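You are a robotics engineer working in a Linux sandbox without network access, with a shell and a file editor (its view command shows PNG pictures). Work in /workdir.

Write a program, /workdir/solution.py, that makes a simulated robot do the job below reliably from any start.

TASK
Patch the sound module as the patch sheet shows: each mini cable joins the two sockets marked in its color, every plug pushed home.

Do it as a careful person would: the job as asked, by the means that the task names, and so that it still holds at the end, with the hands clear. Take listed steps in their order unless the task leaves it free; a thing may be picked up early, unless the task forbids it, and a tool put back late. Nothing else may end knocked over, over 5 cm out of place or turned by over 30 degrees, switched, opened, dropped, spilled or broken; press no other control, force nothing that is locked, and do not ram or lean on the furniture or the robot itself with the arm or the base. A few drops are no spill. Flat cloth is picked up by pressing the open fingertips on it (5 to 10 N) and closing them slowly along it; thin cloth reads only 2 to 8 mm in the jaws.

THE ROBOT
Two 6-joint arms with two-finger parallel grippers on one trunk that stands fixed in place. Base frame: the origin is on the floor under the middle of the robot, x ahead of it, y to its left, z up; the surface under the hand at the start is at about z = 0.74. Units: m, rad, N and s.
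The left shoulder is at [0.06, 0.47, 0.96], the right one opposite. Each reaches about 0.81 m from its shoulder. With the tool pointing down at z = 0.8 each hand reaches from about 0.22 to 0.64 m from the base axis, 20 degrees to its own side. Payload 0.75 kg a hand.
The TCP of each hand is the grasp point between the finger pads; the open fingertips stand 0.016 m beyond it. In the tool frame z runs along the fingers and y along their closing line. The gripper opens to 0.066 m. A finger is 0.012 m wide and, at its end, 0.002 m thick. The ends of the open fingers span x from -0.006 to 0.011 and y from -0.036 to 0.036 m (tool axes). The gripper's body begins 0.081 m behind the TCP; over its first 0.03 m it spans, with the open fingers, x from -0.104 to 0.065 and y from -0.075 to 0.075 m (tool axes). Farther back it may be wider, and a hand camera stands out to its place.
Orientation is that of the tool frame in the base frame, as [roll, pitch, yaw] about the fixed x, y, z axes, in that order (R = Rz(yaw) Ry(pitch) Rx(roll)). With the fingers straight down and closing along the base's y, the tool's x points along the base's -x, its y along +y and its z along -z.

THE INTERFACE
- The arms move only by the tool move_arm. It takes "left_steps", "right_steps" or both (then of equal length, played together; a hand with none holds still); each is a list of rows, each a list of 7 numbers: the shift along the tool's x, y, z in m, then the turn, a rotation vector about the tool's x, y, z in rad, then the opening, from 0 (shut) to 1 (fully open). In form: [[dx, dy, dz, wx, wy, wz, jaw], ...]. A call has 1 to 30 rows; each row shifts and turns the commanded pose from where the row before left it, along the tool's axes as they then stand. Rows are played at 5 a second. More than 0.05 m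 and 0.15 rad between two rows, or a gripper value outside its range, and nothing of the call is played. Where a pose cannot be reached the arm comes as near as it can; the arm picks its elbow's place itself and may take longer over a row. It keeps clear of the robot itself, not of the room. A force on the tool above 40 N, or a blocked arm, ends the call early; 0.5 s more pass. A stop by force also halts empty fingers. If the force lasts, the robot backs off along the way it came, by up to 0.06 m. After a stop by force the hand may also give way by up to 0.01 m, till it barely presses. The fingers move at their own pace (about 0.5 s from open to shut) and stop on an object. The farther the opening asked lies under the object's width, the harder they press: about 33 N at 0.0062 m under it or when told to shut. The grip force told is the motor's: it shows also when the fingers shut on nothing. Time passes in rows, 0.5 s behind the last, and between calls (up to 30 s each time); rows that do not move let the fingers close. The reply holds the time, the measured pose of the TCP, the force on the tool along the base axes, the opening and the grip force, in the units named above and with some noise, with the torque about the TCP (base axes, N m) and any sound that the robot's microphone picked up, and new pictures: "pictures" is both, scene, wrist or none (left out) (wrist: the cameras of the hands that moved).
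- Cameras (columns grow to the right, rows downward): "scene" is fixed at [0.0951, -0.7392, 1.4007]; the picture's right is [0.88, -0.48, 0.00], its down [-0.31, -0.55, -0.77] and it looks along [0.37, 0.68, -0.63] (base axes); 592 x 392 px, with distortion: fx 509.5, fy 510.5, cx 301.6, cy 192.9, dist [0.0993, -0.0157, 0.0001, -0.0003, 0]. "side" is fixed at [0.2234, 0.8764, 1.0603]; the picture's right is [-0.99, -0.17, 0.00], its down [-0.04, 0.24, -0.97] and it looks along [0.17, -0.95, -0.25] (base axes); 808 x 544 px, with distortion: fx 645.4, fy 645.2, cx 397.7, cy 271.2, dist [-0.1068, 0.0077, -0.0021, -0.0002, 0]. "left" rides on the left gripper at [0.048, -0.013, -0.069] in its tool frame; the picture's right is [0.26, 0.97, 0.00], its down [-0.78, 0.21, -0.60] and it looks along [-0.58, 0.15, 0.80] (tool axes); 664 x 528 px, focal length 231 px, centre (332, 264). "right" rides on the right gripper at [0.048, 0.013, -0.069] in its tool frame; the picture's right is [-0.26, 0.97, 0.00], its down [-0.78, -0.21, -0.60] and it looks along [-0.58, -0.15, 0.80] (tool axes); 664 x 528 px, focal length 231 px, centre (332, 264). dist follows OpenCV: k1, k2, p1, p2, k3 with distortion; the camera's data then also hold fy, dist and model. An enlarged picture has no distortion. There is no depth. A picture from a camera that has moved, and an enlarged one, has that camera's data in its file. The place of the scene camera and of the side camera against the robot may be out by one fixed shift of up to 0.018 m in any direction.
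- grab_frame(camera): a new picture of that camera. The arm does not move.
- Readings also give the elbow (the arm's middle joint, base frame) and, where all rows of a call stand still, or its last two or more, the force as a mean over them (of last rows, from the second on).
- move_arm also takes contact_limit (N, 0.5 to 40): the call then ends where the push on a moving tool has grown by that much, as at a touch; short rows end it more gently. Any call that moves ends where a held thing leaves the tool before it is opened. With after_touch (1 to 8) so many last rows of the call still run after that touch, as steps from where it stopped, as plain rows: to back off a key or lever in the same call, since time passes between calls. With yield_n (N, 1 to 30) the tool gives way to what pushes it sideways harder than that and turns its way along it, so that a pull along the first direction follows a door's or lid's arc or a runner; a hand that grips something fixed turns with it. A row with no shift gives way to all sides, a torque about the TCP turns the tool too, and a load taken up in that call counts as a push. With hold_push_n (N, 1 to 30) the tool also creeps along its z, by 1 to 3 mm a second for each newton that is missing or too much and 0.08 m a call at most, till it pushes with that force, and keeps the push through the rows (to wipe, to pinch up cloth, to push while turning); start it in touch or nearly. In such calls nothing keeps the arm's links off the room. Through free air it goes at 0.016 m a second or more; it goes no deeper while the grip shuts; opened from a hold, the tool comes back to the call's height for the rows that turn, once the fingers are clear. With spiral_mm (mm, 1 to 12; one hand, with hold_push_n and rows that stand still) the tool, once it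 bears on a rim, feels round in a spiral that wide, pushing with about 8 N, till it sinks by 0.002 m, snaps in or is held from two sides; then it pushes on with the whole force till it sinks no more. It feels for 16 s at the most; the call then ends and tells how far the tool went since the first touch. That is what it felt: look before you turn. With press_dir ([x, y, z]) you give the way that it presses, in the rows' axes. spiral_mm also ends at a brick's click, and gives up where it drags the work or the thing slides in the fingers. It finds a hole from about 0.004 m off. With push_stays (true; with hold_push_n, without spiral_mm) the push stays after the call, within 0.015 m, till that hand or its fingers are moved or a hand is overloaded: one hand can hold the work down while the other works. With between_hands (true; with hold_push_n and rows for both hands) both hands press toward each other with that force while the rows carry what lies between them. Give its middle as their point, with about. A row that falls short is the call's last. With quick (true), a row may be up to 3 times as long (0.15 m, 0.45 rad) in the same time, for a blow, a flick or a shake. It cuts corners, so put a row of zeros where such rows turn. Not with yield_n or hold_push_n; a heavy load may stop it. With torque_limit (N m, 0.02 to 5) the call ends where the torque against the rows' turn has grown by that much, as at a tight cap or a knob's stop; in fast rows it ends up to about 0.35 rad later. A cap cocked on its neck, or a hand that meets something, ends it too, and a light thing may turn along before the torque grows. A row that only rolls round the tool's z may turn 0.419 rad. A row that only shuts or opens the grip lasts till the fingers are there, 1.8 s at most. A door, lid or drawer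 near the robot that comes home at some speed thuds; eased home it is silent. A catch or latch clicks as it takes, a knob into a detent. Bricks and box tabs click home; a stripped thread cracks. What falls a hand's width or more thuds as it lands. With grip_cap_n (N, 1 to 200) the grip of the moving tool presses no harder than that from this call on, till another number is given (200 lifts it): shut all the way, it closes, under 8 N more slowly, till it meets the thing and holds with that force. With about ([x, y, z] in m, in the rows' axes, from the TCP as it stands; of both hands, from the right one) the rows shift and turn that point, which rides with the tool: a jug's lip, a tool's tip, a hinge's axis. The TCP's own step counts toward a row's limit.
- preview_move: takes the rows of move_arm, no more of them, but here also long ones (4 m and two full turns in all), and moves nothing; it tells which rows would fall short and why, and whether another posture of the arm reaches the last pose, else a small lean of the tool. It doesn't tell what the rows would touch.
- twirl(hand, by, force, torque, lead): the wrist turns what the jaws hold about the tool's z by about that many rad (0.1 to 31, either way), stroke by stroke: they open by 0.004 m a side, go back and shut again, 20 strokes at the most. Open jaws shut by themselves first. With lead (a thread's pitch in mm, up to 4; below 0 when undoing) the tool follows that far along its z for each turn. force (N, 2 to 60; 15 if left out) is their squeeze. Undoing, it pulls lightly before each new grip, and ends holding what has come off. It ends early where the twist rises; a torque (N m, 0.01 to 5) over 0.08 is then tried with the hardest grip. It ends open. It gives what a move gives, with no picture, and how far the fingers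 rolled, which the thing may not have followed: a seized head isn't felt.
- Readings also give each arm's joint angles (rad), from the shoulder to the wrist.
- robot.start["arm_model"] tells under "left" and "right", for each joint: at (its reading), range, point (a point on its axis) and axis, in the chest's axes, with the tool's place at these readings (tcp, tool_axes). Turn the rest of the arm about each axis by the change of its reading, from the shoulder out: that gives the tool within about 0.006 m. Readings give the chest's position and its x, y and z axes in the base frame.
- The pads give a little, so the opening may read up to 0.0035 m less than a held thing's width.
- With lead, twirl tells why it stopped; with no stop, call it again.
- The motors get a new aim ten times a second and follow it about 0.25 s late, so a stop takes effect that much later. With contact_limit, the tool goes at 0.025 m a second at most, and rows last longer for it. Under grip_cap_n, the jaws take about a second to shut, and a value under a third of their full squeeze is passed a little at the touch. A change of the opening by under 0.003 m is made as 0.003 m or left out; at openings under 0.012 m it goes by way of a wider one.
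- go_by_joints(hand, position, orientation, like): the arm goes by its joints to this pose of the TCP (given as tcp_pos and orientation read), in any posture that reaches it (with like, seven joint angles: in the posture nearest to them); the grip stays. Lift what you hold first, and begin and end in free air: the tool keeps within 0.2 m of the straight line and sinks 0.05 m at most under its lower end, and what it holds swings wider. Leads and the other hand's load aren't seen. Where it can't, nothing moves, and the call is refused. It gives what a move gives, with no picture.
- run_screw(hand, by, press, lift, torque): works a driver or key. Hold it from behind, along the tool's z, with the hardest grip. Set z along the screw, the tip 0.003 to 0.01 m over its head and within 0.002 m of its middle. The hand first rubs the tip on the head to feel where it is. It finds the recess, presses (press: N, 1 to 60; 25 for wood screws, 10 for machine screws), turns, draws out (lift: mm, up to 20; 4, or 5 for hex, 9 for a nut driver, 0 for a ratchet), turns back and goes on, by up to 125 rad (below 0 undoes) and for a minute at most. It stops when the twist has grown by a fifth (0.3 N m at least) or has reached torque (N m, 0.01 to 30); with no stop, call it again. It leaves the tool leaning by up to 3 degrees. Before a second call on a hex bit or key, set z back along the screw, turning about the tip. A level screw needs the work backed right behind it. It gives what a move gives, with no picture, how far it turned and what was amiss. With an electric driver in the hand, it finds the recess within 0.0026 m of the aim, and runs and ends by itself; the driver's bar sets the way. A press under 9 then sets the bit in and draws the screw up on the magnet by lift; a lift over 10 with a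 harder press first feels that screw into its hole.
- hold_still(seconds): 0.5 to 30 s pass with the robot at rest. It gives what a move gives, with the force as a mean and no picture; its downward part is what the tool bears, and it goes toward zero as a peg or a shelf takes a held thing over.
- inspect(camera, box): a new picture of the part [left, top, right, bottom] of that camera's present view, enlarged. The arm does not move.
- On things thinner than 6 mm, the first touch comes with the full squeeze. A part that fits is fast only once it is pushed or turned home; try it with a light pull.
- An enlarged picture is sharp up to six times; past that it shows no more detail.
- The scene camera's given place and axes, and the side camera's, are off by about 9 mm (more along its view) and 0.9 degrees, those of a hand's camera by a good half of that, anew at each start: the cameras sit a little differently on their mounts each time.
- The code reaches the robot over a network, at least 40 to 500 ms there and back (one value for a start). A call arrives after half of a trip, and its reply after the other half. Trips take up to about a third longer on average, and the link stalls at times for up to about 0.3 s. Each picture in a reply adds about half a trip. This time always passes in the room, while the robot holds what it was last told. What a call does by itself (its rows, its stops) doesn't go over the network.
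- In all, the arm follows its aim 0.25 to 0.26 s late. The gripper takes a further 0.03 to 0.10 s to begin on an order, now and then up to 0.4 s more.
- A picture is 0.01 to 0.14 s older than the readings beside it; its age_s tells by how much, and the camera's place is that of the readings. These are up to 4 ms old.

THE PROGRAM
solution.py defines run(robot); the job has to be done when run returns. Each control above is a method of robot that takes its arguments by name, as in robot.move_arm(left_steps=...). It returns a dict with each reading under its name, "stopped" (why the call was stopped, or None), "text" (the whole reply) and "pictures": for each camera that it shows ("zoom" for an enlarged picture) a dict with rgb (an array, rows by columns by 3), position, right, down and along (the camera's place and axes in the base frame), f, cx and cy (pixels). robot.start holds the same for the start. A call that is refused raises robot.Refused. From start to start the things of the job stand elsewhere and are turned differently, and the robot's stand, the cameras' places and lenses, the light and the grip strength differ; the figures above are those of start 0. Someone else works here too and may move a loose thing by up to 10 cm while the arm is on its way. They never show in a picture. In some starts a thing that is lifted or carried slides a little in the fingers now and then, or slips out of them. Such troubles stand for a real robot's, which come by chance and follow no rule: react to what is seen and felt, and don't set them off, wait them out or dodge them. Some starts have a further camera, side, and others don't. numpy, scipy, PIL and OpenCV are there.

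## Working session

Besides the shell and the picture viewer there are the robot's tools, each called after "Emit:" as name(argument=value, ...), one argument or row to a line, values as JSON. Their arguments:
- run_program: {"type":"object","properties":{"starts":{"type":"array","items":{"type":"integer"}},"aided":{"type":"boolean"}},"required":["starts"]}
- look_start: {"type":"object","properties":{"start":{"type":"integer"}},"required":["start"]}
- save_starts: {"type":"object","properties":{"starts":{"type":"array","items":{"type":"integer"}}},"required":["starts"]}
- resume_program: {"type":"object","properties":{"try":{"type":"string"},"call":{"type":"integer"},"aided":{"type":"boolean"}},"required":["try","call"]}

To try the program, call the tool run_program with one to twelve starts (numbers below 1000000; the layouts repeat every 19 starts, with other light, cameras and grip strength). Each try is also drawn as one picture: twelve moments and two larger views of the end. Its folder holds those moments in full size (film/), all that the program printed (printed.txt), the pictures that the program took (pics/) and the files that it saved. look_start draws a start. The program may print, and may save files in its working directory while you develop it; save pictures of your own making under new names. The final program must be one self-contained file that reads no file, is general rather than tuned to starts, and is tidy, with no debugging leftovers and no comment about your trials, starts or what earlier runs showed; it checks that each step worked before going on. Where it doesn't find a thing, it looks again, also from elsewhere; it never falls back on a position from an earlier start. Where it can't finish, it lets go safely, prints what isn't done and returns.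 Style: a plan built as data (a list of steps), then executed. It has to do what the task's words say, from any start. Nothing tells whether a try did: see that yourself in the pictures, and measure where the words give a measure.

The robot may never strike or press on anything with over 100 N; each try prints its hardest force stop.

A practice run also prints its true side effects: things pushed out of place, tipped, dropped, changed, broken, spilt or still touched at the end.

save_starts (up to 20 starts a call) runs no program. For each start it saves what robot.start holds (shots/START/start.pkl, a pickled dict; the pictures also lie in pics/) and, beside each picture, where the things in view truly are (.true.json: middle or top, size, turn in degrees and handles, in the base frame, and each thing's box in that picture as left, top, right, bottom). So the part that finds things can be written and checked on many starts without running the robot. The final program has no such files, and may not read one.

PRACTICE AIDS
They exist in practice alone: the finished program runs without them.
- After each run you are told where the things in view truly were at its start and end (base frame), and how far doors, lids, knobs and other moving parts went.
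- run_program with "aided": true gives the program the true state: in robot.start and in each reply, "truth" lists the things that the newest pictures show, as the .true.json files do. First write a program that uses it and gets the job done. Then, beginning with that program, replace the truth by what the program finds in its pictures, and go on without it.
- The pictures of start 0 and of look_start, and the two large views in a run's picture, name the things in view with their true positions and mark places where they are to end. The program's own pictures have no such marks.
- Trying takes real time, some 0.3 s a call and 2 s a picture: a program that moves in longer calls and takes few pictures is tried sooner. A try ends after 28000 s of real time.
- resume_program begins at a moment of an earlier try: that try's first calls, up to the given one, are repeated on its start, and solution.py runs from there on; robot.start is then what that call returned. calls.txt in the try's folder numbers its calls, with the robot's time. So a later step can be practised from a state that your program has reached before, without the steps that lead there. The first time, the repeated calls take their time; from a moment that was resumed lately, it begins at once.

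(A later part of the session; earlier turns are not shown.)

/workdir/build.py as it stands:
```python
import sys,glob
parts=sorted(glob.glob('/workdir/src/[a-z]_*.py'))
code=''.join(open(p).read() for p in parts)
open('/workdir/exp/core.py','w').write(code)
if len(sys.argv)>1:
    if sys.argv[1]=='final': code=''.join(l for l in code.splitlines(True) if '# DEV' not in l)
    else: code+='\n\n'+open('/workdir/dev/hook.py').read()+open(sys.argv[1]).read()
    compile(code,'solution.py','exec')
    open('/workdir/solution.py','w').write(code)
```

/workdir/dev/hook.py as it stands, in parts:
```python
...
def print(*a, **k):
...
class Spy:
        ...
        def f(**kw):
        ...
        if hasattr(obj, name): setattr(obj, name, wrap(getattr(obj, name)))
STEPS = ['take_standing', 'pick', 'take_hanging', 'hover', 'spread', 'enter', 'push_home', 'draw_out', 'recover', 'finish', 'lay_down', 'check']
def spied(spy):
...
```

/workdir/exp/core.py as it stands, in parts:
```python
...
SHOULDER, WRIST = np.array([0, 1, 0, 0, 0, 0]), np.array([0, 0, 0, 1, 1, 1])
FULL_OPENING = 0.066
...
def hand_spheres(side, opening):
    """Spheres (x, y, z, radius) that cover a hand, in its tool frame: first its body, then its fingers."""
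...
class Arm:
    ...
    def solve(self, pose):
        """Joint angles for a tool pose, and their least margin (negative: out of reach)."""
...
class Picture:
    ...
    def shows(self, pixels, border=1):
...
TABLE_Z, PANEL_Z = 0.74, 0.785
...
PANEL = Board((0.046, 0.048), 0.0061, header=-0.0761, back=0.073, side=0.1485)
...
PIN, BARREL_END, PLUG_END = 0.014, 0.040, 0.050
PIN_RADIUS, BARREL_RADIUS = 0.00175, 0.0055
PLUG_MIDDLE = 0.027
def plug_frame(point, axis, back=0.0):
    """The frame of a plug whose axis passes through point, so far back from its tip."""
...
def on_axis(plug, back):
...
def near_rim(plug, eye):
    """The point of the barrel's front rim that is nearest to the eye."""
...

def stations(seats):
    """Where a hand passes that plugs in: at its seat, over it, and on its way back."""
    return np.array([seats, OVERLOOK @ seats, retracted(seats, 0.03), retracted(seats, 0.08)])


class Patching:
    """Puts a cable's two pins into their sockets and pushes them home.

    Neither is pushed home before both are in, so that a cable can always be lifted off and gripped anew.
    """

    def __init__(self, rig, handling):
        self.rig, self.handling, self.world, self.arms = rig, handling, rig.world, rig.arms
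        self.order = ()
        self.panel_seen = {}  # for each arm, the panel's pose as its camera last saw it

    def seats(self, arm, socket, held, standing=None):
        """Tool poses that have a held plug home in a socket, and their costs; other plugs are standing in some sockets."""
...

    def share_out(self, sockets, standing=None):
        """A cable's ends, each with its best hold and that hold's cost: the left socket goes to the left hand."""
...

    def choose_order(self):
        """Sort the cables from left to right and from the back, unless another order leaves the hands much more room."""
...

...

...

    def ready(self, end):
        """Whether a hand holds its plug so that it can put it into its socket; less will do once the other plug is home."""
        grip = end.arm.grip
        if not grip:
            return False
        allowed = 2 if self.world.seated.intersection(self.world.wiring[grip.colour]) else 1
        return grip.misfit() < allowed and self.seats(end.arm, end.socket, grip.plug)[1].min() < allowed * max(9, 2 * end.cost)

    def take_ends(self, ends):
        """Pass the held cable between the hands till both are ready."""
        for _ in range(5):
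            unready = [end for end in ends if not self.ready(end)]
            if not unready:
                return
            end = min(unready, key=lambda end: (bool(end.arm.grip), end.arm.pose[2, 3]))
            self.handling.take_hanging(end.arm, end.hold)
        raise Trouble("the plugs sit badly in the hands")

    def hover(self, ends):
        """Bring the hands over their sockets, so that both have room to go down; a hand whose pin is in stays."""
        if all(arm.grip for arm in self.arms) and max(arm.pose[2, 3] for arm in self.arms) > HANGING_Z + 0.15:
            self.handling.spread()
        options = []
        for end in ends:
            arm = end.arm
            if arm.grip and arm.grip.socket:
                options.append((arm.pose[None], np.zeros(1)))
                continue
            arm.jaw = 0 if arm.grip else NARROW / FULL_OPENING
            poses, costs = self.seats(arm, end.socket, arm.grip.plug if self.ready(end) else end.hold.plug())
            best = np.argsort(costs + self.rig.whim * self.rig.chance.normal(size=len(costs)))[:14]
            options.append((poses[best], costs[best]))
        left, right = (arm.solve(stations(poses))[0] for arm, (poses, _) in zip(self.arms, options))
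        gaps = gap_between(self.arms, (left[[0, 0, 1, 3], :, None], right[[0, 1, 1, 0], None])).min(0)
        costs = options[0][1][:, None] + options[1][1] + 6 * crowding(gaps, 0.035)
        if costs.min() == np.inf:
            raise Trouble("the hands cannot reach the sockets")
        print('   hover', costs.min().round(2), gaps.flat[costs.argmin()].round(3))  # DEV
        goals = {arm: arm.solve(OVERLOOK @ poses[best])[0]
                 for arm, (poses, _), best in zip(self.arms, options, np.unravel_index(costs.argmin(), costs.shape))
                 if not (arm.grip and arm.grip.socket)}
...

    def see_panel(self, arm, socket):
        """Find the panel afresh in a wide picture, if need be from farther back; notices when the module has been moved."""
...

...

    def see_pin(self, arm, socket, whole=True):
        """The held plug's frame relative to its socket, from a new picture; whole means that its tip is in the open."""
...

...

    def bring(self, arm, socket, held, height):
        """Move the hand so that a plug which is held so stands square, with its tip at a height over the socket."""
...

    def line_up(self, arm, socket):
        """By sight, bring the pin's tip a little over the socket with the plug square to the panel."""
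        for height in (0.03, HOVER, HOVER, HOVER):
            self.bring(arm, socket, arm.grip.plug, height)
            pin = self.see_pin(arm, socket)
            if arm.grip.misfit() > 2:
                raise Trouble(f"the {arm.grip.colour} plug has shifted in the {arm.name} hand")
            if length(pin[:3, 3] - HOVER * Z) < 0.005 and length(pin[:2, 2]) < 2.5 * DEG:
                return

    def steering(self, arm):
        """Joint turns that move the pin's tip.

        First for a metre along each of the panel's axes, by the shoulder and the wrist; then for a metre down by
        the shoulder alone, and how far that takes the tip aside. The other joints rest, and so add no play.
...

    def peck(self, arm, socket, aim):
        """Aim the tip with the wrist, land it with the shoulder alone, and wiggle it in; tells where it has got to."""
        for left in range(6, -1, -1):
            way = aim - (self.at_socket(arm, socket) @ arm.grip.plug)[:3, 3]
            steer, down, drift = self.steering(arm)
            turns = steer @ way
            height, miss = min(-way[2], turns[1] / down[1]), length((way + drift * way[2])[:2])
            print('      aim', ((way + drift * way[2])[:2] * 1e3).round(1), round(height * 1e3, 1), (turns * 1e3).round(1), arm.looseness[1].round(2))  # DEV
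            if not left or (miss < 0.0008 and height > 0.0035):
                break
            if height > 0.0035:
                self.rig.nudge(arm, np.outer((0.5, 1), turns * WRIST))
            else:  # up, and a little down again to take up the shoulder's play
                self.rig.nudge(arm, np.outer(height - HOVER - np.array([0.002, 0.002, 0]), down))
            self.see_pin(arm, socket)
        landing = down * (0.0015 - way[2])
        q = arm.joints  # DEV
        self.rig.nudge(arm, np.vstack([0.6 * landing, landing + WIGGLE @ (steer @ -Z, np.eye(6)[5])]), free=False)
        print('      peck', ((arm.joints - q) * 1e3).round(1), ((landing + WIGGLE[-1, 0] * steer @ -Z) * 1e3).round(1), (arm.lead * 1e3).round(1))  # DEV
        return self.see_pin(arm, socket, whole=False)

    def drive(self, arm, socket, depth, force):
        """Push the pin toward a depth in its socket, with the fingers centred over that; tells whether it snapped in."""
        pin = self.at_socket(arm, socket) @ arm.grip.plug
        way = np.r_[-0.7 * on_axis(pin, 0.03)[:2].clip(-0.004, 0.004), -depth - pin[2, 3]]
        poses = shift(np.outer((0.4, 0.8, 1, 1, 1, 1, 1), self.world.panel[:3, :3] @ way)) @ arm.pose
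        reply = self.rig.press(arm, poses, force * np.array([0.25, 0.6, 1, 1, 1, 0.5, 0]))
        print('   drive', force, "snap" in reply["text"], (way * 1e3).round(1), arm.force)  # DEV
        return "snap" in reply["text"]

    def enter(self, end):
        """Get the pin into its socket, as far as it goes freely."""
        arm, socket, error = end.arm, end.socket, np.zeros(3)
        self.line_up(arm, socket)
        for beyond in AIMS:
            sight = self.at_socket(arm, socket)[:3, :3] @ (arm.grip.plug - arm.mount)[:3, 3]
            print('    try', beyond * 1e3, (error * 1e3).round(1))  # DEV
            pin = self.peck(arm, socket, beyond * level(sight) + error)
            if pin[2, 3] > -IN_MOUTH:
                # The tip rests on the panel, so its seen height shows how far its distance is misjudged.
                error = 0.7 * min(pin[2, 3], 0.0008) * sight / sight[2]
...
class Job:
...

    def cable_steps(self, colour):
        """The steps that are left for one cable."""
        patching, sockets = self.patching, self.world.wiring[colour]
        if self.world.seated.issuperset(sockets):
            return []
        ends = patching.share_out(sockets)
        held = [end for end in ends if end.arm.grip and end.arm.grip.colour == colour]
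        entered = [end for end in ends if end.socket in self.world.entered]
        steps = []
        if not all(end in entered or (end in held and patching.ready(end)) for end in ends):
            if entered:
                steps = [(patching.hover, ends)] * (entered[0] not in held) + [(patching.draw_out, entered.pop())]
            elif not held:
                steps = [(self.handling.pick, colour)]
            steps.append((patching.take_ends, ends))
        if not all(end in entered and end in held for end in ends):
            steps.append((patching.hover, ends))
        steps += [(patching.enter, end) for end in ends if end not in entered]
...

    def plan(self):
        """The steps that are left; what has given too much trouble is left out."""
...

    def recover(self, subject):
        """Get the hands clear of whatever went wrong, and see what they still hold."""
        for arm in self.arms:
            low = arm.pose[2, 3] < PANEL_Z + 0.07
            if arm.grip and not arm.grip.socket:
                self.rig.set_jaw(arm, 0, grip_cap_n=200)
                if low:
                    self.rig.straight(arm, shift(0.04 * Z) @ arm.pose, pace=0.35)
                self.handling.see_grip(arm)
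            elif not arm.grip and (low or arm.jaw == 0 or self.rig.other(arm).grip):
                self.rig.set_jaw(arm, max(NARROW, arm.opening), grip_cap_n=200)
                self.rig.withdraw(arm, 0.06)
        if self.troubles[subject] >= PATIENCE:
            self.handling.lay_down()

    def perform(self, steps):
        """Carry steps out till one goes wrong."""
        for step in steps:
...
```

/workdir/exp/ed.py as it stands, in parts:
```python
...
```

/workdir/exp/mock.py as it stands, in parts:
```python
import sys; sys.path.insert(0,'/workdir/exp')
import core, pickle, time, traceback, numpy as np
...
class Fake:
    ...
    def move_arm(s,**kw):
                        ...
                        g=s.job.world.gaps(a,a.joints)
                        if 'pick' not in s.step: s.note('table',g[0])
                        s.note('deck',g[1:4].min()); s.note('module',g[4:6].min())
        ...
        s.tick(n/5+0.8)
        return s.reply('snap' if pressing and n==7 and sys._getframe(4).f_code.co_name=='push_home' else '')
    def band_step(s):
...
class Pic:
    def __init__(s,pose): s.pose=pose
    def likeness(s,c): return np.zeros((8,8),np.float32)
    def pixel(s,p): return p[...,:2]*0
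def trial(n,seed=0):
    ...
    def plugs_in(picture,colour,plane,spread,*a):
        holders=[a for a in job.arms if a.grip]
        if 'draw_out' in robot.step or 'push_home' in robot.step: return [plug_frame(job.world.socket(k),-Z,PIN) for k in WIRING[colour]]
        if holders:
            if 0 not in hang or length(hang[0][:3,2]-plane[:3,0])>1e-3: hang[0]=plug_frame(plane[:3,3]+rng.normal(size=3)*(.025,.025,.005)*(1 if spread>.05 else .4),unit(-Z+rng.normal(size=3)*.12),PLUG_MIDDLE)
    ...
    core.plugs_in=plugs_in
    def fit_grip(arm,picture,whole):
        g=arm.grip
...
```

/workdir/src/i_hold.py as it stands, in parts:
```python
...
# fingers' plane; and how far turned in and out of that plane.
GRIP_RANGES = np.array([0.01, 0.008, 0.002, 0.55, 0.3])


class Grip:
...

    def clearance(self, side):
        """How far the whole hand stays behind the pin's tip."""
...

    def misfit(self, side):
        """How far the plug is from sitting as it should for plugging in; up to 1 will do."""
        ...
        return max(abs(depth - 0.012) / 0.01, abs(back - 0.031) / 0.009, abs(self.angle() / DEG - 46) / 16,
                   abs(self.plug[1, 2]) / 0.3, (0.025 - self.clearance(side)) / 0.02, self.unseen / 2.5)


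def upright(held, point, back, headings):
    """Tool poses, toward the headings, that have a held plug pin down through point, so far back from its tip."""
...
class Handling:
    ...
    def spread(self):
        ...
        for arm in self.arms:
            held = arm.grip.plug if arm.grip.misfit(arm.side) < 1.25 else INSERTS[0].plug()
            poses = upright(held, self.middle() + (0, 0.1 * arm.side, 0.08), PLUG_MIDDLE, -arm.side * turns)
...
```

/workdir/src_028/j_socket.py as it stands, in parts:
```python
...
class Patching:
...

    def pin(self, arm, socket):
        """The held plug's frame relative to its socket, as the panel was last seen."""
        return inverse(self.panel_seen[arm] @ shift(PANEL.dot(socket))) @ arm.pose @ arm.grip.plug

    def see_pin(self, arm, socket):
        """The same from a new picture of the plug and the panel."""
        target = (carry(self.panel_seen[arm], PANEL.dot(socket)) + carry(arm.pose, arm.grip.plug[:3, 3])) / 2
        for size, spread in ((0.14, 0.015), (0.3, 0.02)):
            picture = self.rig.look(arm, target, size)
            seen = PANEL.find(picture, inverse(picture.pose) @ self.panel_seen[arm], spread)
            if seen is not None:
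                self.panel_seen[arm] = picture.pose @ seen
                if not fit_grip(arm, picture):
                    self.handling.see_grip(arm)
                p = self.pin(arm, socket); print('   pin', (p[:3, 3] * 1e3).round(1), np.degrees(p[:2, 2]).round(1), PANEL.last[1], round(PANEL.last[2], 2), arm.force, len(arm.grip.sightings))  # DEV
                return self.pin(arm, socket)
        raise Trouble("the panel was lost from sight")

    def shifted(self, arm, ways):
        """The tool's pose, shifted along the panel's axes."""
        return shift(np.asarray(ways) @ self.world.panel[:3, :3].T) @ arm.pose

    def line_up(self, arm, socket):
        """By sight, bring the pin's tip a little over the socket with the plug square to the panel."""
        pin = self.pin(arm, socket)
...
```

```bash
cd /workdir && cat > /tmp/e2.py <<'E'
import sys; sys.path.insert(0,'/workdir/exp')
from ed import *
between('j_socket','def stations(','    def seats(','''def stations(seats):
    """Where a hand passes that plugs in: at its seat, over it, and on its way back."""
    return np.array([seats, OVERLOOK @ seats, retracted(seats, 0.03), shift(0.07 * Z) @ retracted(seats, 0.03)])


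class Patching:
    """Puts a cable's pins into their sockets and pushes them home, while the other hand minds the other end."""

    def __init__(self, rig, handling):
        self.rig, self.handling, self.world, self.arms = rig, handling, rig.world, rig.arms
        self.order = ()
        self.panel_seen = {}  # for each arm, the panel's pose as its camera last saw it

    # ---- which hand, which socket

''')
between('j_socket','    def share_out(','    def choose_order(','''    def end(self, arm, socket, standing=None):
        """A cable's end for one hand and one socket, with the best hold and that hold's cost."""
        return min((End(arm, socket, hold, self.seats(arm, socket, hold.plug(), standing)[1].min()) for hold in INSERTS),
                   key=lambda end: end.cost + 6 * end.hold.angle)

    def share_out(self, sockets, standing=None):
        """A cable's two ends: the left socket goes to the left hand."""
        return [self.end(arm, socket, standing) for arm, socket in zip(self.arms, sorted(sockets, key=lambda socket: socket[::-1]))]

    def open_ends(self, colour):
        """The ends of a cable that are not yet home; a last one stays with the hand that holds it."""
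        ends = [end for end in self.share_out(self.world.wiring[colour]) if end.socket not in self.world.seated]
        holders = [arm for arm in self.rig.holders() if arm.grip.colour == colour]
        if len(ends) == 1 and holders and ends[0].socket not in self.world.entered:
            return [self.end(holders[0], ends[0].socket)]
        return ends

''')
between('j_socket','    def ready(self','    def see_panel(','''    def ready(self, end):
        """Whether a hand holds its plug so that it can put it into its socket; less will do once the other plug is home."""
        arm, grip = end.arm, end.arm.grip
        if not grip:
            return False
        leeway = LEEWAY if self.world.seated.intersection(self.world.wiring[grip.colour]) else 1
        cost = self.seats(arm, end.socket, grip.plug @ shift((PIN - AT_SPRING) * Z))[1].min()
        return grip.misfit(arm.side) < leeway and cost < leeway * (end.cost + 8)

    def take_ends(self, colour):
        """Pass the held cable between the hands till both are ready."""
        for _ in range(4):
            unready = [end for end in self.open_ends(colour) if not self.ready(end)]
            if not unready:
                return self.handling.spread()
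            end = min(unready, key=lambda end: (bool(end.arm.grip), end.arm.pose[2, 3]))
            self.handling.take_hanging(end.arm, end.hold)
        raise Trouble("the plugs sit badly in the hands")

    def pick_last(self, colour):
        """Pick up the loose plug of a cable whose other plug is home."""
        (end,) = self.open_ends(colour)
        self.handling.pick(colour, {arm: min(self.end(arm, end.socket).cost, 8) for arm in self.arms})
        if not self.ready(*self.open_ends(colour)):
            raise Trouble(f"the last {colour} plug sits badly in the hand")

    # ---- over the socket

    def seat_costs(self, end, standing=None):
        """Poses in which an end is nearly home as its hand holds it, or is to hold it, and their costs."""
        held = end.arm.grip.plug if end.arm.grip else end.hold.plug()
        return self.seats(end.arm, end.socket, held @ shift(max(0, PIN - clearance(held, end.arm.side)) * Z), standing)

    def leaning(self, arm, socket, offsets, costs, further):
        """Joints that hold a plug at an offset from a socket, leaning away from the robot, so that the slack falls there."""
        which, headings, leans = combinations(np.arange(len(offsets)), np.arange(-90, 91, 15) * DEG, np.array([35, 25, 15, 0]) * DEG)
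        turns = rotation(arm.side * level(offsets[which]) * leans[:, None])
        poses = frame(turns, self.world.socket(socket) + offsets[which]) @ upright(arm.grip.plug, np.zeros(3), PLUG_MIDDLE, headings)
        costs = costs[which] - 3 * leans + (headings + arm.side * 40 * DEG) ** 2
        return self.rig.cheapest(arm, poses, costs, "its place over the module", further=further)

    def waiting(self, arm, end, postures):
        """Joints that keep the cable's other end beside a hand that passes through these postures to plug its end in."""
        bearings, rises = combinations(np.arange(60, 121, 15) * DEG, np.array([0.1, 0.125, 0.15]))
        offsets = about(Z, arm.side * bearings)[..., 0] * np.sqrt((CABLE_REACH - 0.015) ** 2 - rises[:, None] ** 2) + np.outer(rises + 0.02, Z)
        return self.leaning(arm, end.socket, offsets, abs(bearings - 85 * DEG) + 10 * rises,
                            lambda joints: 8 * crowding(gap_between((arm, end.arm), (joints, postures[:, None])).min(0), 0.06))

    def hover(self, end, sibling):
        """Bring a hand over its socket and find the panel; sibling is the socket for the cable's other end."""
        arm, other = end.arm, self.rig.other(end.arm)
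        poses, costs = self.seat_costs(end)
        if costs.min() == np.inf:
            raise Trouble(f"the {arm.name} hand cannot reach its socket")
        postures = arm.solve(stations(poses[(costs + self.rig.whim * self.rig.chance.normal(size=len(costs))).argmin()]))[0]
        print('   hover', costs.min().round(2), postures[0].round(2))  # DEV
        arm.jaw = 0 if arm.grip else NARROW / FULL_OPENING
        goals = {arm: postures[1], other: self.waiting(other, end, postures) if other.grip else other.home}
        if arm.grip and sibling in self.world.seated:
            offset = self.world.socket(end.socket) - self.world.socket(sibling) + 0.095 * Z
            over = self.leaning(arm, sibling, offset[None], np.zeros(1), lambda joints: abs(joints - postures[1]).max(1))
            self.rig.route({arm: over, other: goals.pop(other)})
        self.rig.route(goals)
        self.see_panel(arm, end.socket)

''')
between('j_socket','    def see_pin(self','    def bring(self','''    def pin(self, arm, socket):
        """The held plug's frame relative to its socket, as both were last seen."""
        return self.at_socket(arm, socket) @ arm.grip.plug

    def see_pin(self, arm, socket):
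        """The frame, relative to its socket, of a held plug whose tip is in the open, from a new picture."""
        if not fit_grip(arm, self.see_socket(arm, socket, arm.grip.plug)):
            self.handling.see_grip(arm)
        p = self.pin(arm, socket); print('   pin', (p[:3, 3] * 1e3).round(1), np.degrees(p[:2, 2]).round(1), PANEL.last[1], round(PANEL.last[2], 2), arm.force, len(arm.grip.sightings))  # DEV
        return self.pin(arm, socket)

    def see_standing(self, arm, socket, colour, held):
        """How deep the plug that should stand in a socket is in it, by the line of sight to its rim; None if none is seen."""
        picture = self.see_socket(arm, socket, held)
        camera = self.at_socket(arm, socket) @ arm.mount
        ranges = np.array([0.002 * X, 0.002 * Y, 0.008 * Z, 0.15 * X, 0.15 * Y]) @ camera[:3, :3]
        plug, merit = fit_plug(picture, picture.likeness(colour), inverse(camera) @ plug_frame(np.zeros(3), -Z, AT_SPRING), ranges, False)
        plug, eye = camera @ plug, camera[:3, 3]
        sight = near_rim(plug, eye) - eye
        depth = PIN - eye[2] - sight[2] * (length(eye[:2]) - BARREL_RADIUS) / length(sight[:2])
        print('   standing', round(merit, 2), (plug[:3, 3] * 1e3).round(1), np.degrees(plug[:2, 2]).round(1), 'rim', round(depth * 1e3, 1), 'held', ((self.at_socket(arm, socket) @ held)[:3, 3] * 1e3).round(1), arm.force)  # DEV
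        return depth if merit > 0.7 and length(on_axis(plug, PIN)[:2]) < 0.006 and length(plug[:2, 2]) < 20 * DEG else None

''')
between('j_socket','    def line_up(self','    def steering(','''    def line_up(self, arm, socket):
        """By sight, bring the pin's tip a little over the socket with the plug square to the panel."""
        for height in (0.03, HOVER, HOVER, HOVER):
            self.bring(arm, socket, arm.grip.plug, height)
            pin = self.see_pin(arm, socket)
            if arm.grip.misfit(arm.side) > LEEWAY and (height == HOVER or self.handling.see_grip(arm)):
                if arm.grip.misfit(arm.side) > LEEWAY:
                    raise Trouble(f"the {arm.grip.colour} plug has shifted in the {arm.name} hand")
            if length(pin[:3, 3] - HOVER * Z) < 0.005 and length(pin[:2, 2]) < 2.5 * DEG:
                return

    # ---- into the socket

''')
between('j_socket','    def peck(self',None,'''    def peck(self, arm, socket, aim):
        """Aim the tip with the wrist, land it with the shoulder alone, and wiggle it in."""
        for left in range(6, -1, -1):
            way = aim - self.pin(arm, socket)[:3, 3]
            steer, down, drift = self.steering(arm)
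            turns = steer @ way
            height, miss = min(-way[2], turns[1] / down[1]), length((way + drift * way[2])[:2])
            print('      aim', ((way + drift * way[2])[:2] * 1e3).round(1), round(height * 1e3, 1), (turns * 1e3).round(1), arm.looseness[1].round(2))  # DEV
            if not left or (miss < 0.0008 and height > 0.0035):
                break
            if height > 0.0035:
                self.rig.nudge(arm, np.outer((0.5, 1), turns * WRIST))
            else:  # up, and a little down again to take up the shoulder's play
                self.rig.nudge(arm, np.outer(height - HOVER - np.array([0.002, 0.002, 0]), down))
            self.see_pin(arm, socket)
        landing = down * (0.0015 - way[2])
        self.rig.nudge(arm, np.vstack([0.6 * landing, landing + WIGGLE @ (steer @ -Z, np.eye(6)[5])]), free=False)

    def drive(self, arm, socket, depth, force):
        """Push the pin toward a depth in its socket, with the fingers centred over that; tells whether it snapped in."""
        pin = self.pin(arm, socket)
        way = np.r_[-0.7 * on_axis(pin, 0.03)[:2].clip(-0.004, 0.004), min(0, -depth - pin[2, 3])]
        poses = shift(np.outer((0.4, 0.8, 1, 1, 1, 1, 1), self.world.panel[:3, :3] @ way)) @ arm.pose
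        reply = self.rig.press(arm, poses, force * np.array([0.25, 0.6, 1, 1, 1, 0.5, 0]))
        print('   drive', force, "snap" in reply["text"], (way * 1e3).round(1), arm.force)  # DEV
        return "snap" in reply["text"]

    def enter(self, end):
        """Get the pin into its socket, as far as it goes freely. Once it is hidden, the grip that was seen before counts."""
        arm, socket, grip, error = end.arm, end.socket, end.arm.grip, np.zeros(3)
        self.line_up(arm, socket)
        for beyond in AIMS:
            sight = self.at_socket(arm, socket)[:3, :3] @ (grip.plug - arm.mount)[:3, 3]
            print('    try', beyond * 1e3, (error * 1e3).round(1))  # DEV
            self.peck(arm, socket, beyond * level(sight) + error)
            depth, pin = self.see_standing(arm, socket, grip.colour, grip.plug), self.pin(arm, socket)
            if pin[2, 3] > -IN_MOUTH:
                # The tip rests on the panel, so its seen height shows how far its distance is misjudged.
                error = 0.7 * min(pin[2, 3], 0.0008) * sight / sight[2]
            elif length(pin[:2, 3]) < 0.0035 and (pin[2, 3] > -1.1 * INSIDE or length(on_axis(pin, 0.03)[:2]) > 0.0015):
                self.drive(arm, socket, AT_SPRING, 5)
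                depth, pin = self.see_standing(arm, socket, grip.colour, grip.plug), self.pin(arm, socket)
            if pin[2, 3] < -INSIDE and length(pin[:2, 3]) < 0.0045 and (depth is None or depth > INSIDE / 2):
                self.world.entered[socket], grip.socket = grip.colour, socket
                self.world.panel[:2, 3] += (carry(arm.pose, grip.plug[:3, 3]) - self.world.socket(socket))[:2] / 2
                return
            if length(pin[:2, 2]) > 5 * DEG or length(pin[:2, 3]) > 0.009 or pin[2, 3] < -INSIDE / 2:
                self.rig.straight(arm, shift(0.012 * Z) @ arm.pose, pace=0.3)
                self.line_up(arm, socket)
        raise Trouble(f"the {grip.colour} plug did not find its socket")

    def take_standing(self, end):
        """Grip a plug that stands in its socket."""
        arm, socket, held = end.arm, end.socket, end.hold.plug()
        colour, short = self.world.entered[socket], shift(0.022 * Z) @ held
        self.bring(arm, socket, short, -AT_SPRING)
        depth = self.see_standing(arm, socket, colour, short)
        if depth is None:
            self.world.forget(socket)
            raise Trouble(f"the {colour} plug no longer stands in its socket")
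        for _ in range(4):
            self.bring(arm, socket, held, -depth)
            self.see_socket(arm, socket, held)
            plug = inverse(self.at_socket(arm, socket)) @ plug_frame(np.zeros(3), -Z, depth)
            print('   regrip', ((on_axis(plug, 0.03) - on_axis(held, 0.03)) * 1e3).round(1))  # DEV
            if length(on_axis(plug, 0.03) - on_axis(held, 0.03)) < 0.0025:
                break
        self.handling.shut(arm, colour, end.hold)
        arm.grip.plug, arm.grip.socket = plug, socket

    def push_home(self, end):
        """Push the entered plug till it snaps in, and let go of it. One that jams is gripped anew: it rights itself."""
        arm, socket = end.arm, end.socket
        colour = self.world.entered[socket]
        if arm.grip and clearance(arm.grip.plug, arm.side) < PIN - 0.002:
            self.drive(arm, socket, AT_SPRING, 5)
            self.handling.let_go(arm)
        for force in (30, 34, 37):
            if not arm.grip:
                self.take_standing(end)
            depth = PIN if self.drive(arm, socket, PIN, force) else self.see_standing(arm, socket, colour, arm.grip.plug)
            if depth is None or depth < INSIDE / 2:
                arm.grip.socket = None
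                self.world.forget(socket)
                raise Trouble(f"the {colour} plug has left its socket")
            if depth > HOME:
                self.world.seated.add(socket)
                self.see_standing(arm, socket, colour, arm.grip.plug)  # DEV
                self.handling.let_go(arm)
                self.rig.withdraw(arm, 0.03)
                return self.rig.straight(arm, shift(0.07 * Z) @ arm.pose)
            if depth > 1.5 * INSIDE:
                self.handling.let_go(arm)
        raise Trouble(f"the {colour} plug did not go home")

    def plug_in(self, colour):
        """Plug in one more end of a cable: one that is under way, or else the more awkward one."""
        sockets = self.world.wiring[colour]

        def urgency(end):
            misfit = end.arm.grip.misfit(end.arm.side) if end.arm.grip else 0
            return end.socket in self.world.entered, self.seat_costs(end, [*self.world.entered, *sockets])[1].min() + 4 * misfit

        end = max(self.open_ends(colour), key=urgency)
        if not (end.arm.grip and end.arm.grip.socket):
            self.hover(end, sockets[1 - sockets.index(end.socket)])
        if end.socket not in self.world.entered:
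            self.enter(end)
        self.push_home(end)
''')
sub('j_socket','''            if arm.grip.misfit(arm.side) > LEEWAY and (height == HOVER or self.handling.see_grip(arm)):
                if arm.grip.misfit(arm.side) > LEEWAY:
                    raise Trouble(f"the {arm.grip.colour} plug has shifted in the {arm.name} hand")
''','''            if arm.grip.misfit(arm.side) > LEEWAY:
                self.handling.see_grip(arm)
            if arm.grip.misfit(arm.side) > LEEWAY:
                raise Trouble(f"the {arm.grip.colour} plug has shifted in the {arm.name} hand")
''')
between('i_hold','    def clearance(self, side):','    def misfit(','')
sub('i_hold','self.clearance(side)','clearance(self.plug, side)')
sub('i_hold','def upright(held','''def clearance(held, side):
    """How far the whole hand stays behind the tip of a held plug."""
    spheres = hand_spheres(side, 2 * BARREL_RADIUS)
    return ((held[:3, 3] - spheres[:, :3]) @ held[:3, 2] - spheres[:, 3]).min()


def upright(held''')
sub('i_hold','arm.grip.misfit(arm.side) < 1.25','arm.grip.misfit(arm.side) < LEEWAY')
sub('i_hold','GRIP_RANGES = np.array([0.01, 0.008, 0.002, 0.55, 0.3])\n','GRIP_RANGES = np.array([0.01, 0.008, 0.002, 0.55, 0.3])\nLEEWAY = 1.25  # the misfit that is put up with where gripping anew would cost much\n')
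between('k_job','    def cable_steps(','    def plan(self','''    def cable_steps(self, colour):
        """The steps that are left for one cable."""
        handling, patching = self.handling, self.patching
        ends = patching.open_ends(colour)
        loose = [end for end in ends if end.socket not in self.world.entered]
        held = any(arm.grip.colour == colour for arm in self.rig.holders())
        steps = [Step(colour, patching.plug_in, [colour])] * (len(ends) - len(loose))
        if len(loose) == 2:
            if not held:
                steps += [Step(colour, handling.pick_up, [colour])]
            if not (held and all(map(patching.ready, loose))):
                steps += [Step(colour, patching.take_ends, [colour])]
        elif loose and not (held and patching.ready(*loose)):
            steps += [Step(colour, handling.put_down)] * held + [Step(colour, patching.pick_last, [colour])]
        return steps + [Step(colour, patching.plug_in, [colour])] * len(loose)

''')
between('k_job','    def recover(self','    def perform(','''    def recover(self, subject):
        """Get the hands clear of whatever went wrong, and see what they still hold; now and then, begin the cable anew."""
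        for arm in self.arms:
            low = arm.pose[2, 3] < PANEL_Z + 0.07
            if arm.grip and not arm.grip.socket:
                if low:
                    self.rig.straight(arm, shift(0.04 * Z) @ arm.pose, pace=0.35)
                self.rig.set_jaw(arm, 0, grip_cap_n=200)
                self.handling.see_grip(arm)
            elif not arm.grip and (low or arm.jaw == 0 or self.rig.other(arm).grip):
                self.rig.set_jaw(arm, max(NARROW, arm.opening), grip_cap_n=200)
                self.rig.withdraw(arm, 0.06)
        count = self.troubles[subject]
        if count >= PATIENCE or (count % 4 == 0 and subject not in self.world.entered.values()):
            self.handling.put_down()

''')
sub('k_job','self.handling.lay_down','self.handling.put_down')
sub('/workdir/dev/hook.py',"STEPS = ['take_standing', 'pick', 'take_hanging', 'hover', 'spread', 'enter', 'push_home', 'draw_out', 'recover', 'finish', 'lay_down', 'check']","STEPS = ['take_standing', 'pick', 'swivel', 'lift', 'take_hanging', 'hover', 'spread', 'enter', 'push_home', 'recover', 'finish', 'put_down', 'check']")
# mock
p='/workdir/exp/mock.py'
sub(p,"sys._getframe(4).f_code.co_name=='push_home' else","sys._getframe(4).f_code.co_name=='push_home' and sys._getframe(3).f_locals['force']>10 else")
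sub(p,"if 'pick' not in s.step: s.note('table',g[0])","if 'pick' not in s.step or 'swivel' in s.info[1]: s.note('table',g[0])")
sub(p,"    def likeness(s,c)","    def shows(s,p): return np.ones(p.shape[:-1],bool)\n    def likeness(s,c)")
sub(p,"        if 'draw_out' in robot.step or 'push_home' in robot.step: return [plug_frame(job.world.socket(k),-Z,PIN) for k in WIRING[colour]]\n","")
between(p,"    def fit_grip(arm","    t0=time","""    def fit_grip(arm,picture):
        g=arm.grip
        if not hasattr(g,'seen'):
            g.seen=1
            if sys._getframe(2).f_code.co_name=='swivel': g.plug=Hold(rng.uniform(49,58)*DEG,rng.uniform(.028,.036),rng.uniform(.003,.006)).plug()
            else: g.plug=plug_frame(on_axis(g.plug,.033),unit(g.plug[:3,2]+(.03,0,-.03)+rng.normal(size=3)*(.03,.1,.03)),.033+rng.normal()*.0015)
        return True
    core.fit_grip=fit_grip; core.fit_plug=lambda picture,likeness,plug,*a: (plug,1)
    for name in ('take_standing','swivel','lift','take_hanging','hover','spread','enter','push_home','put_down','resting'):
        for o in (job.handling,job.patching):
            if hasattr(o,name):
                def wrap(f,name=name):
                    def g(*a):
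                        before=robot.step
                        robot.step=' '.join([name+('.pick' if name in ('swivel','put_down') else ''),before.split()[1]]+[f'{e.arm.name[0]}{e.socket}{round(float(e.hold.angle)/DEG)}' for e in a[:1] if isinstance(e,End)])
                        if V: print(robot.step)
                        try: return f(*a)
                        finally: robot.step=before
                    return g
                setattr(o,name,wrap(getattr(o,name)))
""")
E
python3 /tmp/e2.py && python3 build.py && cd exp && (time python3 mock.py 0 -v | cut -c1-170 | grep -v -E "^ +(aim|home|over|pin|standing|try|option|panel|shut|drive|touch)" | head -90)
```

```text
find_module survey 
read_sheet survey 
find_cables survey 
choose_order survey 
   order ('green', 'yellow', 'red', 'purple', 'blue', 'orange')
pick_up green 
   pick [0.63, inf, 2.49, inf] left [0.476 0.234 0.745] 95.0 0.031000000000000003
resting green
   resting [0.    0.    0.002] 270 1.5 [ 0.3  0.2 -0.1 -1.1  0.1 -0.6] 0.034
swivel.pick green
   swivel 43 0.005 [0 0 0]
   swivel 47 0.0013 [0 0 0]
   swivel 49 -0.0021 [0 0 0]
lift green
take_ends green 
take_hanging green
   approach 0 28 0.051 [ 1.28 -0.05  1.79 -0.84  0.8   0.53] [0.394 0.    0.973] [ 0. -0. -1.]
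   approach -10 28 0.052 [ 1.3   0.13  1.83 -1.29  0.83  1.12] [ 0.401 -0.011  0.975] [ 0.14  0.1  -0.98]
spread green
plug_in green 
hover green l(1, 1)48
   hover 0.85 [-0.99  0.67  1.77  1.75  0.58 -2.26]
enter green l(1, 1)48
push_home green l(1, 1)48
plug_in green 
hover green r(1, 2)48
   hover 1.76 [ 1.04  0.86  1.34 -1.19  0.54  1.71]
enter green r(1, 2)48
push_home green r(1, 2)48
pick_up yellow 
   pick [0.39, inf, 0.4, inf] left [0.37  0.385 0.745] 85.0 0.031000000000000003
resting yellow
   resting [0.    0.    0.002] 225 0.9 [ 0.3  0.5 -0.5 -0.4  0.6  0. ] 0.147
swivel.pick yellow
   swivel 43 0.0049 [0 0 0]
lift yellow
take_ends yellow 
take_hanging yellow
   approach 0 28 0.051 [ 1.28 -0.05  1.8  -0.84  0.8   0.53] [0.394 0.    0.973] [ 0. -0. -1.]
   approach 0 28 0.052 [ 1.29  0.06  1.87 -1.2   0.72  0.82] [ 0.384 -0.008  0.975] [ 0.15 -0.02 -0.99]
spread yellow
plug_in yellow 
hover yellow l(1, 0)48
   hover 0.65 [-0.96  0.6   1.83  1.48  0.62 -2.11]
enter yellow l(1, 0)48
push_home yellow l(1, 0)48
plug_in yellow 
hover yellow r(1, 3)48
   hover 1.3 [ 1.    0.76  1.51 -1.28  0.56  1.73]
enter yellow r(1, 3)48
push_home yellow r(1, 3)48
pick_up red 
   pick [inf, 0.36, inf, 0.35] right [ 0.295 -0.315  0.745] 85.0 0.031000000000000003
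resting red
   resting [0.    0.    0.002] 195 0.8 [-0.1  0.6 -0.7  0.1  0.8 -0.1] 0.045
swivel.pick red
   swivel 43 0.0049 [0 0 0]
   swivel 47 0.0012 [0 0 0]
   swivel 49 -0.0022 [0 0 0]
lift red
take_ends red 
take_hanging red
   approach 0 28 0.051 [-0.62 -0.05  1.8  -0.84  0.8   0.53] [0.394 0.    0.973] [ 0. -0. -1.]
   approach -10 28 0.042 [-0.69  0.28  1.43 -0.8   0.95  0.55] [ 0.399 -0.023  0.972] [-0.02  0.07 -1.  ]
spread red
plug_in red 
hover red r(2, 4)48
   hover 1.47 [ 0.51  0.78  1.57  1.63  0.65 -2.14]
enter red r(2, 4)48
push_home red r(2, 4)48
plug_in red 
hover red l(0, 3)48
   hover 1.15 [-1.13  0.81  1.44  1.31  0.6  -1.73]
enter red l(0, 3)48
push_home red l(0, 3)48
pick_up purple 
   pick [0.4, inf, 0.43, inf] left [0.323 0.252 0.745] 85.0 0.031000000000000003
resting purple
   resting [0.    0.    0.002] 225 1.2 [ 0.4  0.4 -0.3 -0.6  0.4  0.5] 0.1
swivel.pick purple
   swivel 43 0.005 [0 0 0]
lift purple
take_ends purple 
take_hanging purple
   approach 0 28 0.051 [ 1.28 -0.05  1.8  -0.84  0.8   0.53] [0.394 0.    0.973] [ 0. -0. -1.]
   approach 10 -28 0.052 [ 0.56  0.3   1.64  1.33  0.89 -1.03] [0.426 0.026 0.975] [-0.05  0.22 -0.97]
spread purple
plug_in purple 
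hover purple l(0, 1)48
   hover 0.71 [-1.08  0.61  1.85  1.64  0.61 -2.23]Traceback (most recent call last):
  File "/workdir/exp/mock.py", line 135, in <module>
    print({k:round(v) for k,v in r.times.items()})
                                 ^
NameError: name 'r' is not defined. Did you mean: 're'?

real	0m11.496s
user	0m11.494s
sys	0m0.128s
```

```bash
cd /workdir/exp && (python3 mock.py 0 1 2 3 4 5 6 7 8 9 -b > /tmp/m1.txt 2>&1 & python3 mock.py 10 11 12 13 14 15 16 17 18 -b > /tmp/m2.txt 2>&1; wait); cat /tmp/m1.txt /tmp/m2.txt | cut -c1-420
```

```text
0 Traceback (most recent call last):
  File "/workdir/exp/core.py", line 2001, in finish
    self.perform([Step("parking", self.handling.put_down)])
    ~~~~~~~~~~~~^^^^^^^^^^^^^^^^^^^^^^^^^^^^^^^^^^^^^^^^^^^
  File "/workdir/exp/core.py", line 1990, in perform
    step.action(*step.arguments)
    ~~~~~~~~~~~^^^^^^^^^^^^^^^^^
  File "/workdir/exp/mock.py", line 110, in g
    robot.step=' '.join([name+('.pick' if name in ('swivel','put_down') else ''),before.split()[1]]+[f'{e.arm.name[0]}{e.socket}{round(float(e.hold.angle)/DEG)}' for e in a[:1] if isinstance(e,End)])
                                                                                 ~~~~~~~~~~~~~~^^^
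IndexError: list index out of range

1 Traceback (most recent call last):
  File "/workdir/exp/core.py", line 2001, in finish
    self.perform([Step("parking", self.handling.put_down)])
    ~~~~~~~~~~~~^^^^^^^^^^^^^^^^^^^^^^^^^^^^^^^^^^^^^^^^^^^
  File "/workdir/exp/core.py", line 1990, in perform
    step.action(*step.arguments)
    ~~~~~~~~~~~^^^^^^^^^^^^^^^^^
  File "/workdir/exp/mock.py", line 110, in g
    robot.step=' '.join([name+('.pick' if name in ('swivel','put_down') else ''),before.split()[1]]+[f'{e.arm.name[0]}{e.socket}{round(float(e.hold.angle)/DEG)}' for e in a[:1] if isinstance(e,End)])
                                                                                 ~~~~~~~~~~~~~~^^^
IndexError: list index out of range

2 Traceback (most recent call last):
  File "/workdir/exp/core.py", line 2001, in finish
    self.perform([Step("parking", self.handling.put_down)])
    ~~~~~~~~~~~~^^^^^^^^^^^^^^^^^^^^^^^^^^^^^^^^^^^^^^^^^^^
  File "/workdir/exp/core.py", line 1990, in perform
    step.action(*step.arguments)
    ~~~~~~~~~~~^^^^^^^^^^^^^^^^^
  File "/workdir/exp/mock.py", line 110, in g
    robot.step=' '.join([name+('.pick' if name in ('swivel','put_down') else ''),before.split()[1]]+[f'{e.arm.name[0]}{e.socket}{round(float(e.hold.angle)/DEG)}' for e in a[:1] if isinstance(e,End)])
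                                                                                 ~~~~~~~~~~~~~~^^^
IndexError: list index out of range

3 Traceback (most recent call last):
  File "/workdir/exp/core.py", line 2001, in finish
    self.perform([Step("parking", self.handling.put_down)])
    ~~~~~~~~~~~~^^^^^^^^^^^^^^^^^^^^^^^^^^^^^^^^^^^^^^^^^^^
  File "/workdir/exp/core.py", line 1990, in perform
    step.action(*step.arguments)
    ~~~~~~~~~~~^^^^^^^^^^^^^^^^^
  File "/workdir/exp/mock.py", line 110, in g
    robot.step=' '.join([name+('.pick' if name in ('swivel','put_down') else ''),before.split()[1]]+[f'{e.arm.name[0]}{e.socket}{round(float(e.hold.angle)/DEG)}' for e in a[:1] if isinstance(e,End)])
                                                                                 ~~~~~~~~~~~~~~^^^
IndexError: list index out of range

4 Traceback (most recent call last):
  File "/workdir/exp/core.py", line 2001, in finish
    self.perform([Step("parking", self.handling.put_down)])
    ~~~~~~~~~~~~^^^^^^^^^^^^^^^^^^^^^^^^^^^^^^^^^^^^^^^^^^^
  File "/workdir/exp/core.py", line 1990, in perform
    step.action(*step.arguments)
    ~~~~~~~~~~~^^^^^^^^^^^^^^^^^
  File "/workdir/exp/mock.py", line 110, in g
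    robot.step=' '.join([name+('.pick' if name in ('swivel','put_down') else ''),before.split()[1]]+[f'{e.arm.name[0]}{e.socket}{round(float(e.hold.angle)/DEG)}' for e in a[:1] if isinstance(e,End)])
                                                                                 ~~~~~~~~~~~~~~^^^
IndexError: list index out of range

5 Traceback (most recent call last):
  File "/workdir/exp/core.py", line 2001, in finish
    self.perform([Step("parking", self.handling.put_down)])
    ~~~~~~~~~~~~^^^^^^^^^^^^^^^^^^^^^^^^^^^^^^^^^^^^^^^^^^^
  File "/workdir/exp/core.py", line 1990, in perform
    step.action(*step.arguments)
    ~~~~~~~~~~~^^^^^^^^^^^^^^^^^
  File "/workdir/exp/mock.py", line 110, in g
    robot.step=' '.join([name+('.pick' if name in ('swivel','put_down') else ''),before.split()[1]]+[f'{e.arm.name[0]}{e.socket}{round(float(e.hold.angle)/DEG)}' for e in a[:1] if isinstance(e,End)])
                                                                                 ~~~~~~~~~~~~~~^^^
IndexError: list index out of range

6 Traceback (most recent call last):
  File "/workdir/exp/core.py", line 2001, in finish
    self.perform([Step("parking", self.handling.put_down)])
    ~~~~~~~~~~~~^^^^^^^^^^^^^^^^^^^^^^^^^^^^^^^^^^^^^^^^^^^
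  File "/workdir/exp/core.py", line 1990, in perform
    step.action(*step.arguments)
    ~~~~~~~~~~~^^^^^^^^^^^^^^^^^
  File "/workdir/exp/mock.py", line 110, in g
    robot.step=' '.join([name+('.pick' if name in ('swivel','put_down') else ''),before.split()[1]]+[f'{e.arm.name[0]}{e.socket}{round(float(e.hold.angle)/DEG)}' for e in a[:1] if isinstance(e,End)])
                                                                                 ~~~~~~~~~~~~~~^^^
IndexError: list index out of range

7 Traceback (most recent call last):
  File "/workdir/exp/core.py", line 2001, in finish
    self.perform([Step("parking", self.handling.put_down)])
    ~~~~~~~~~~~~^^^^^^^^^^^^^^^^^^^^^^^^^^^^^^^^^^^^^^^^^^^
  File "/workdir/exp/core.py", line 1990, in perform
    step.action(*step.arguments)
    ~~~~~~~~~~~^^^^^^^^^^^^^^^^^
  File "/workdir/exp/mock.py", line 110, in g
    robot.step=' '.join([name+('.pick' if name in ('swivel','put_down') else ''),before.split()[1]]+[f'{e.arm.name[0]}{e.socket}{round(float(e.hold.angle)/DEG)}' for e in a[:1] if isinstance(e,End)])
                                                                                 ~~~~~~~~~~~~~~^^^
IndexError: list index out of range

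8 Traceback (most recent call last):
  File "/workdir/exp/core.py", line 2001, in finish
    self.perform([Step("parking", self.handling.put_down)])
    ~~~~~~~~~~~~^^^^^^^^^^^^^^^^^^^^^^^^^^^^^^^^^^^^^^^^^^^
  File "/workdir/exp/core.py", line 1990, in perform
    step.action(*step.arguments)
    ~~~~~~~~~~~^^^^^^^^^^^^^^^^^
  File "/workdir/exp/mock.py", line 110, in g
    robot.step=' '.join([name+('.pick' if name in ('swivel','put_down') else ''),before.split()[1]]+[f'{e.arm.name[0]}{e.socket}{round(float(e.hold.angle)/DEG)}' for e in a[:1] if isinstance(e,End)])
                                                                                 ~~~~~~~~~~~~~~^^^
IndexError: list index out of range

9 Traceback (most recent call last):
  File "/workdir/exp/core.py", line 2001, in finish
    self.perform([Step("parking", self.handling.put_down)])
    ~~~~~~~~~~~~^^^^^^^^^^^^^^^^^^^^^^^^^^^^^^^^^^^^^^^^^^^
  File "/workdir/exp/core.py", line 1990, in perform
    step.action(*step.arguments)
    ~~~~~~~~~~~^^^^^^^^^^^^^^^^^
  File "/workdir/exp/mock.py", line 110, in g
    robot.step=' '.join([name+('.pick' if name in ('swivel','put_down') else ''),before.split()[1]]+[f'{e.arm.name[0]}{e.socket}{round(float(e.hold.angle)/DEG)}' for e in a[:1] if isinstance(e,End)])
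                                                                                 ~~~~~~~~~~~~~~^^^
IndexError: list index out of range

Traceback (most recent call last):
  File "/workdir/exp/mock.py", line 135, in <module>
    print({k:round(v) for k,v in r.times.items()})
                                 ^
NameError: name 'r' is not defined. Did you mean: 're'?
10 Traceback (most recent call last):
  File "/workdir/exp/core.py", line 2001, in finish
    self.perform([Step("parking", self.handling.put_down)])
    ~~~~~~~~~~~~^^^^^^^^^^^^^^^^^^^^^^^^^^^^^^^^^^^^^^^^^^^
  File "/workdir/exp/core.py", line 1990, in perform
    step.action(*step.arguments)
    ~~~~~~~~~~~^^^^^^^^^^^^^^^^^
  File "/workdir/exp/mock.py", line 110, in g
    robot.step=' '.join([name+('.pick' if name in ('swivel','put_down') else ''),before.split()[1]]+[f'{e.arm.name[0]}{e.socket}{round(float(e.hold.angle)/DEG)}' for e in a[:1] if isinstance(e,End)])
                                                                                 ~~~~~~~~~~~~~~^^^
IndexError: list index out of range

11 Traceback (most recent call last):
  File "/workdir/exp/core.py", line 2001, in finish
    self.perform([Step("parking", self.handling.put_down)])
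    ~~~~~~~~~~~~^^^^^^^^^^^^^^^^^^^^^^^^^^^^^^^^^^^^^^^^^^^
  File "/workdir/exp/core.py", line 1990, in perform
    step.action(*step.arguments)
    ~~~~~~~~~~~^^^^^^^^^^^^^^^^^
  File "/workdir/exp/mock.py", line 110, in g
    robot.step=' '.join([name+('.pick' if name in ('swivel','put_down') else ''),before.split()[1]]+[f'{e.arm.name[0]}{e.socket}{round(float(e.hold.angle)/DEG)}' for e in a[:1] if isinstance(e,End)])
                                                                                 ~~~~~~~~~~~~~~^^^
IndexError: list index out of range

12 Traceback (most recent call last):
  File "/workdir/exp/core.py", line 2001, in finish
    self.perform([Step("parking", self.handling.put_down)])
    ~~~~~~~~~~~~^^^^^^^^^^^^^^^^^^^^^^^^^^^^^^^^^^^^^^^^^^^
  File "/workdir/exp/core.py", line 1990, in perform
    step.action(*step.arguments)
    ~~~~~~~~~~~^^^^^^^^^^^^^^^^^
  File "/workdir/exp/mock.py", line 110, in g
    robot.step=' '.join([name+('.pick' if name in ('swivel','put_down') else ''),before.split()[1]]+[f'{e.arm.name[0]}{e.socket}{round(float(e.hold.angle)/DEG)}' for e in a[:1] if isinstance(e,End)])
                                                                                 ~~~~~~~~~~~~~~^^^
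IndexError: list index out of range

13 Traceback (most recent call last):
  File "/workdir/exp/core.py", line 2001, in finish
    self.perform([Step("parking", self.handling.put_down)])
    ~~~~~~~~~~~~^^^^^^^^^^^^^^^^^^^^^^^^^^^^^^^^^^^^^^^^^^^
  File "/workdir/exp/core.py", line 1990, in perform
    step.action(*step.arguments)
    ~~~~~~~~~~~^^^^^^^^^^^^^^^^^
  File "/workdir/exp/mock.py", line 110, in g
    robot.step=' '.join([name+('.pick' if name in ('swivel','put_down') else ''),before.split()[1]]+[f'{e.arm.name[0]}{e.socket}{round(float(e.hold.angle)/DEG)}' for e in a[:1] if isinstance(e,End)])
                                                                                 ~~~~~~~~~~~~~~^^^
IndexError: list index out of range

14 Traceback (most recent call last):
  File "/workdir/exp/core.py", line 2001, in finish
    self.perform([Step("parking", self.handling.put_down)])
    ~~~~~~~~~~~~^^^^^^^^^^^^^^^^^^^^^^^^^^^^^^^^^^^^^^^^^^^
  File "/workdir/exp/core.py", line 1990, in perform
    step.action(*step.arguments)
    ~~~~~~~~~~~^^^^^^^^^^^^^^^^^
  File "/workdir/exp/mock.py", line 110, in g
    robot.step=' '.join([name+('.pick' if name in ('swivel','put_down') else ''),before.split()[1]]+[f'{e.arm.name[0]}{e.socket}{round(float(e.hold.angle)/DEG)}' for e in a[:1] if isinstance(e,End)])
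                                                                                 ~~~~~~~~~~~~~~^^^
IndexError: list index out of range

15 Traceback (most recent call last):
  File "/workdir/exp/core.py", line 2001, in finish
    self.perform([Step("parking", self.handling.put_down)])
    ~~~~~~~~~~~~^^^^^^^^^^^^^^^^^^^^^^^^^^^^^^^^^^^^^^^^^^^
  File "/workdir/exp/core.py", line 1990, in perform
    step.action(*step.arguments)
    ~~~~~~~~~~~^^^^^^^^^^^^^^^^^
  File "/workdir/exp/mock.py", line 110, in g
    robot.step=' '.join([name+('.pick' if name in ('swivel','put_down') else ''),before.split()[1]]+[f'{e.arm.name[0]}{e.socket}{round(float(e.hold.angle)/DEG)}' for e in a[:1] if isinstance(e,End)])
                                                                                 ~~~~~~~~~~~~~~^^^
IndexError: list index out of range

16 Traceback (most recent call last):
  File "/workdir/exp/core.py", line 2001, in finish
    self.perform([Step("parking", self.handling.put_down)])
    ~~~~~~~~~~~~^^^^^^^^^^^^^^^^^^^^^^^^^^^^^^^^^^^^^^^^^^^
  File "/workdir/exp/core.py", line 1990, in perform
    step.action(*step.arguments)
    ~~~~~~~~~~~^^^^^^^^^^^^^^^^^
  File "/workdir/exp/mock.py", line 110, in g
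    robot.step=' '.join([name+('.pick' if name in ('swivel','put_down') else ''),before.split()[1]]+[f'{e.arm.name[0]}{e.socket}{round(float(e.hold.angle)/DEG)}' for e in a[:1] if isinstance(e,End)])
                                                                                 ~~~~~~~~~~~~~~^^^
IndexError: list index out of range

17 Traceback (most recent call last):
  File "/workdir/exp/core.py", line 2001, in finish
    self.perform([Step("parking", self.handling.put_down)])
    ~~~~~~~~~~~~^^^^^^^^^^^^^^^^^^^^^^^^^^^^^^^^^^^^^^^^^^^
  File "/workdir/exp/core.py", line 1990, in perform
    step.action(*step.arguments)
    ~~~~~~~~~~~^^^^^^^^^^^^^^^^^
  File "/workdir/exp/mock.py", line 110, in g
    robot.step=' '.join([name+('.pick' if name in ('swivel','put_down') else ''),before.split()[1]]+[f'{e.arm.name[0]}{e.socket}{round(float(e.hold.angle)/DEG)}' for e in a[:1] if isinstance(e,End)])
                                                                                 ~~~~~~~~~~~~~~^^^
IndexError: list index out of range

18 Traceback (most recent call last):
  File "/workdir/exp/core.py", line 2001, in finish
    self.perform([Step("parking", self.handling.put_down)])
    ~~~~~~~~~~~~^^^^^^^^^^^^^^^^^^^^^^^^^^^^^^^^^^^^^^^^^^^
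  File "/workdir/exp/core.py", line 1990, in perform
    step.action(*step.arguments)
    ~~~~~~~~~~~^^^^^^^^^^^^^^^^^
  File "/workdir/exp/mock.py", line 110, in g
    robot.step=' '.join([name+('.pick' if name in ('swivel','put_down') else ''),before.split()[1]]+[f'{e.arm.name[0]}{e.socket}{round(float(e.hold.angle)/DEG)}' for e in a[:1] if isinstance(e,End)])
                                                                                 ~~~~~~~~~~~~~~^^^
IndexError: list index out of range

Traceback (most recent call last):
  File "/workdir/exp/mock.py", line 135, in <module>
    print({k:round(v) for k,v in r.times.items()})
                                 ^
NameError: name 'r' is not defined. Did you mean: 're'?
```

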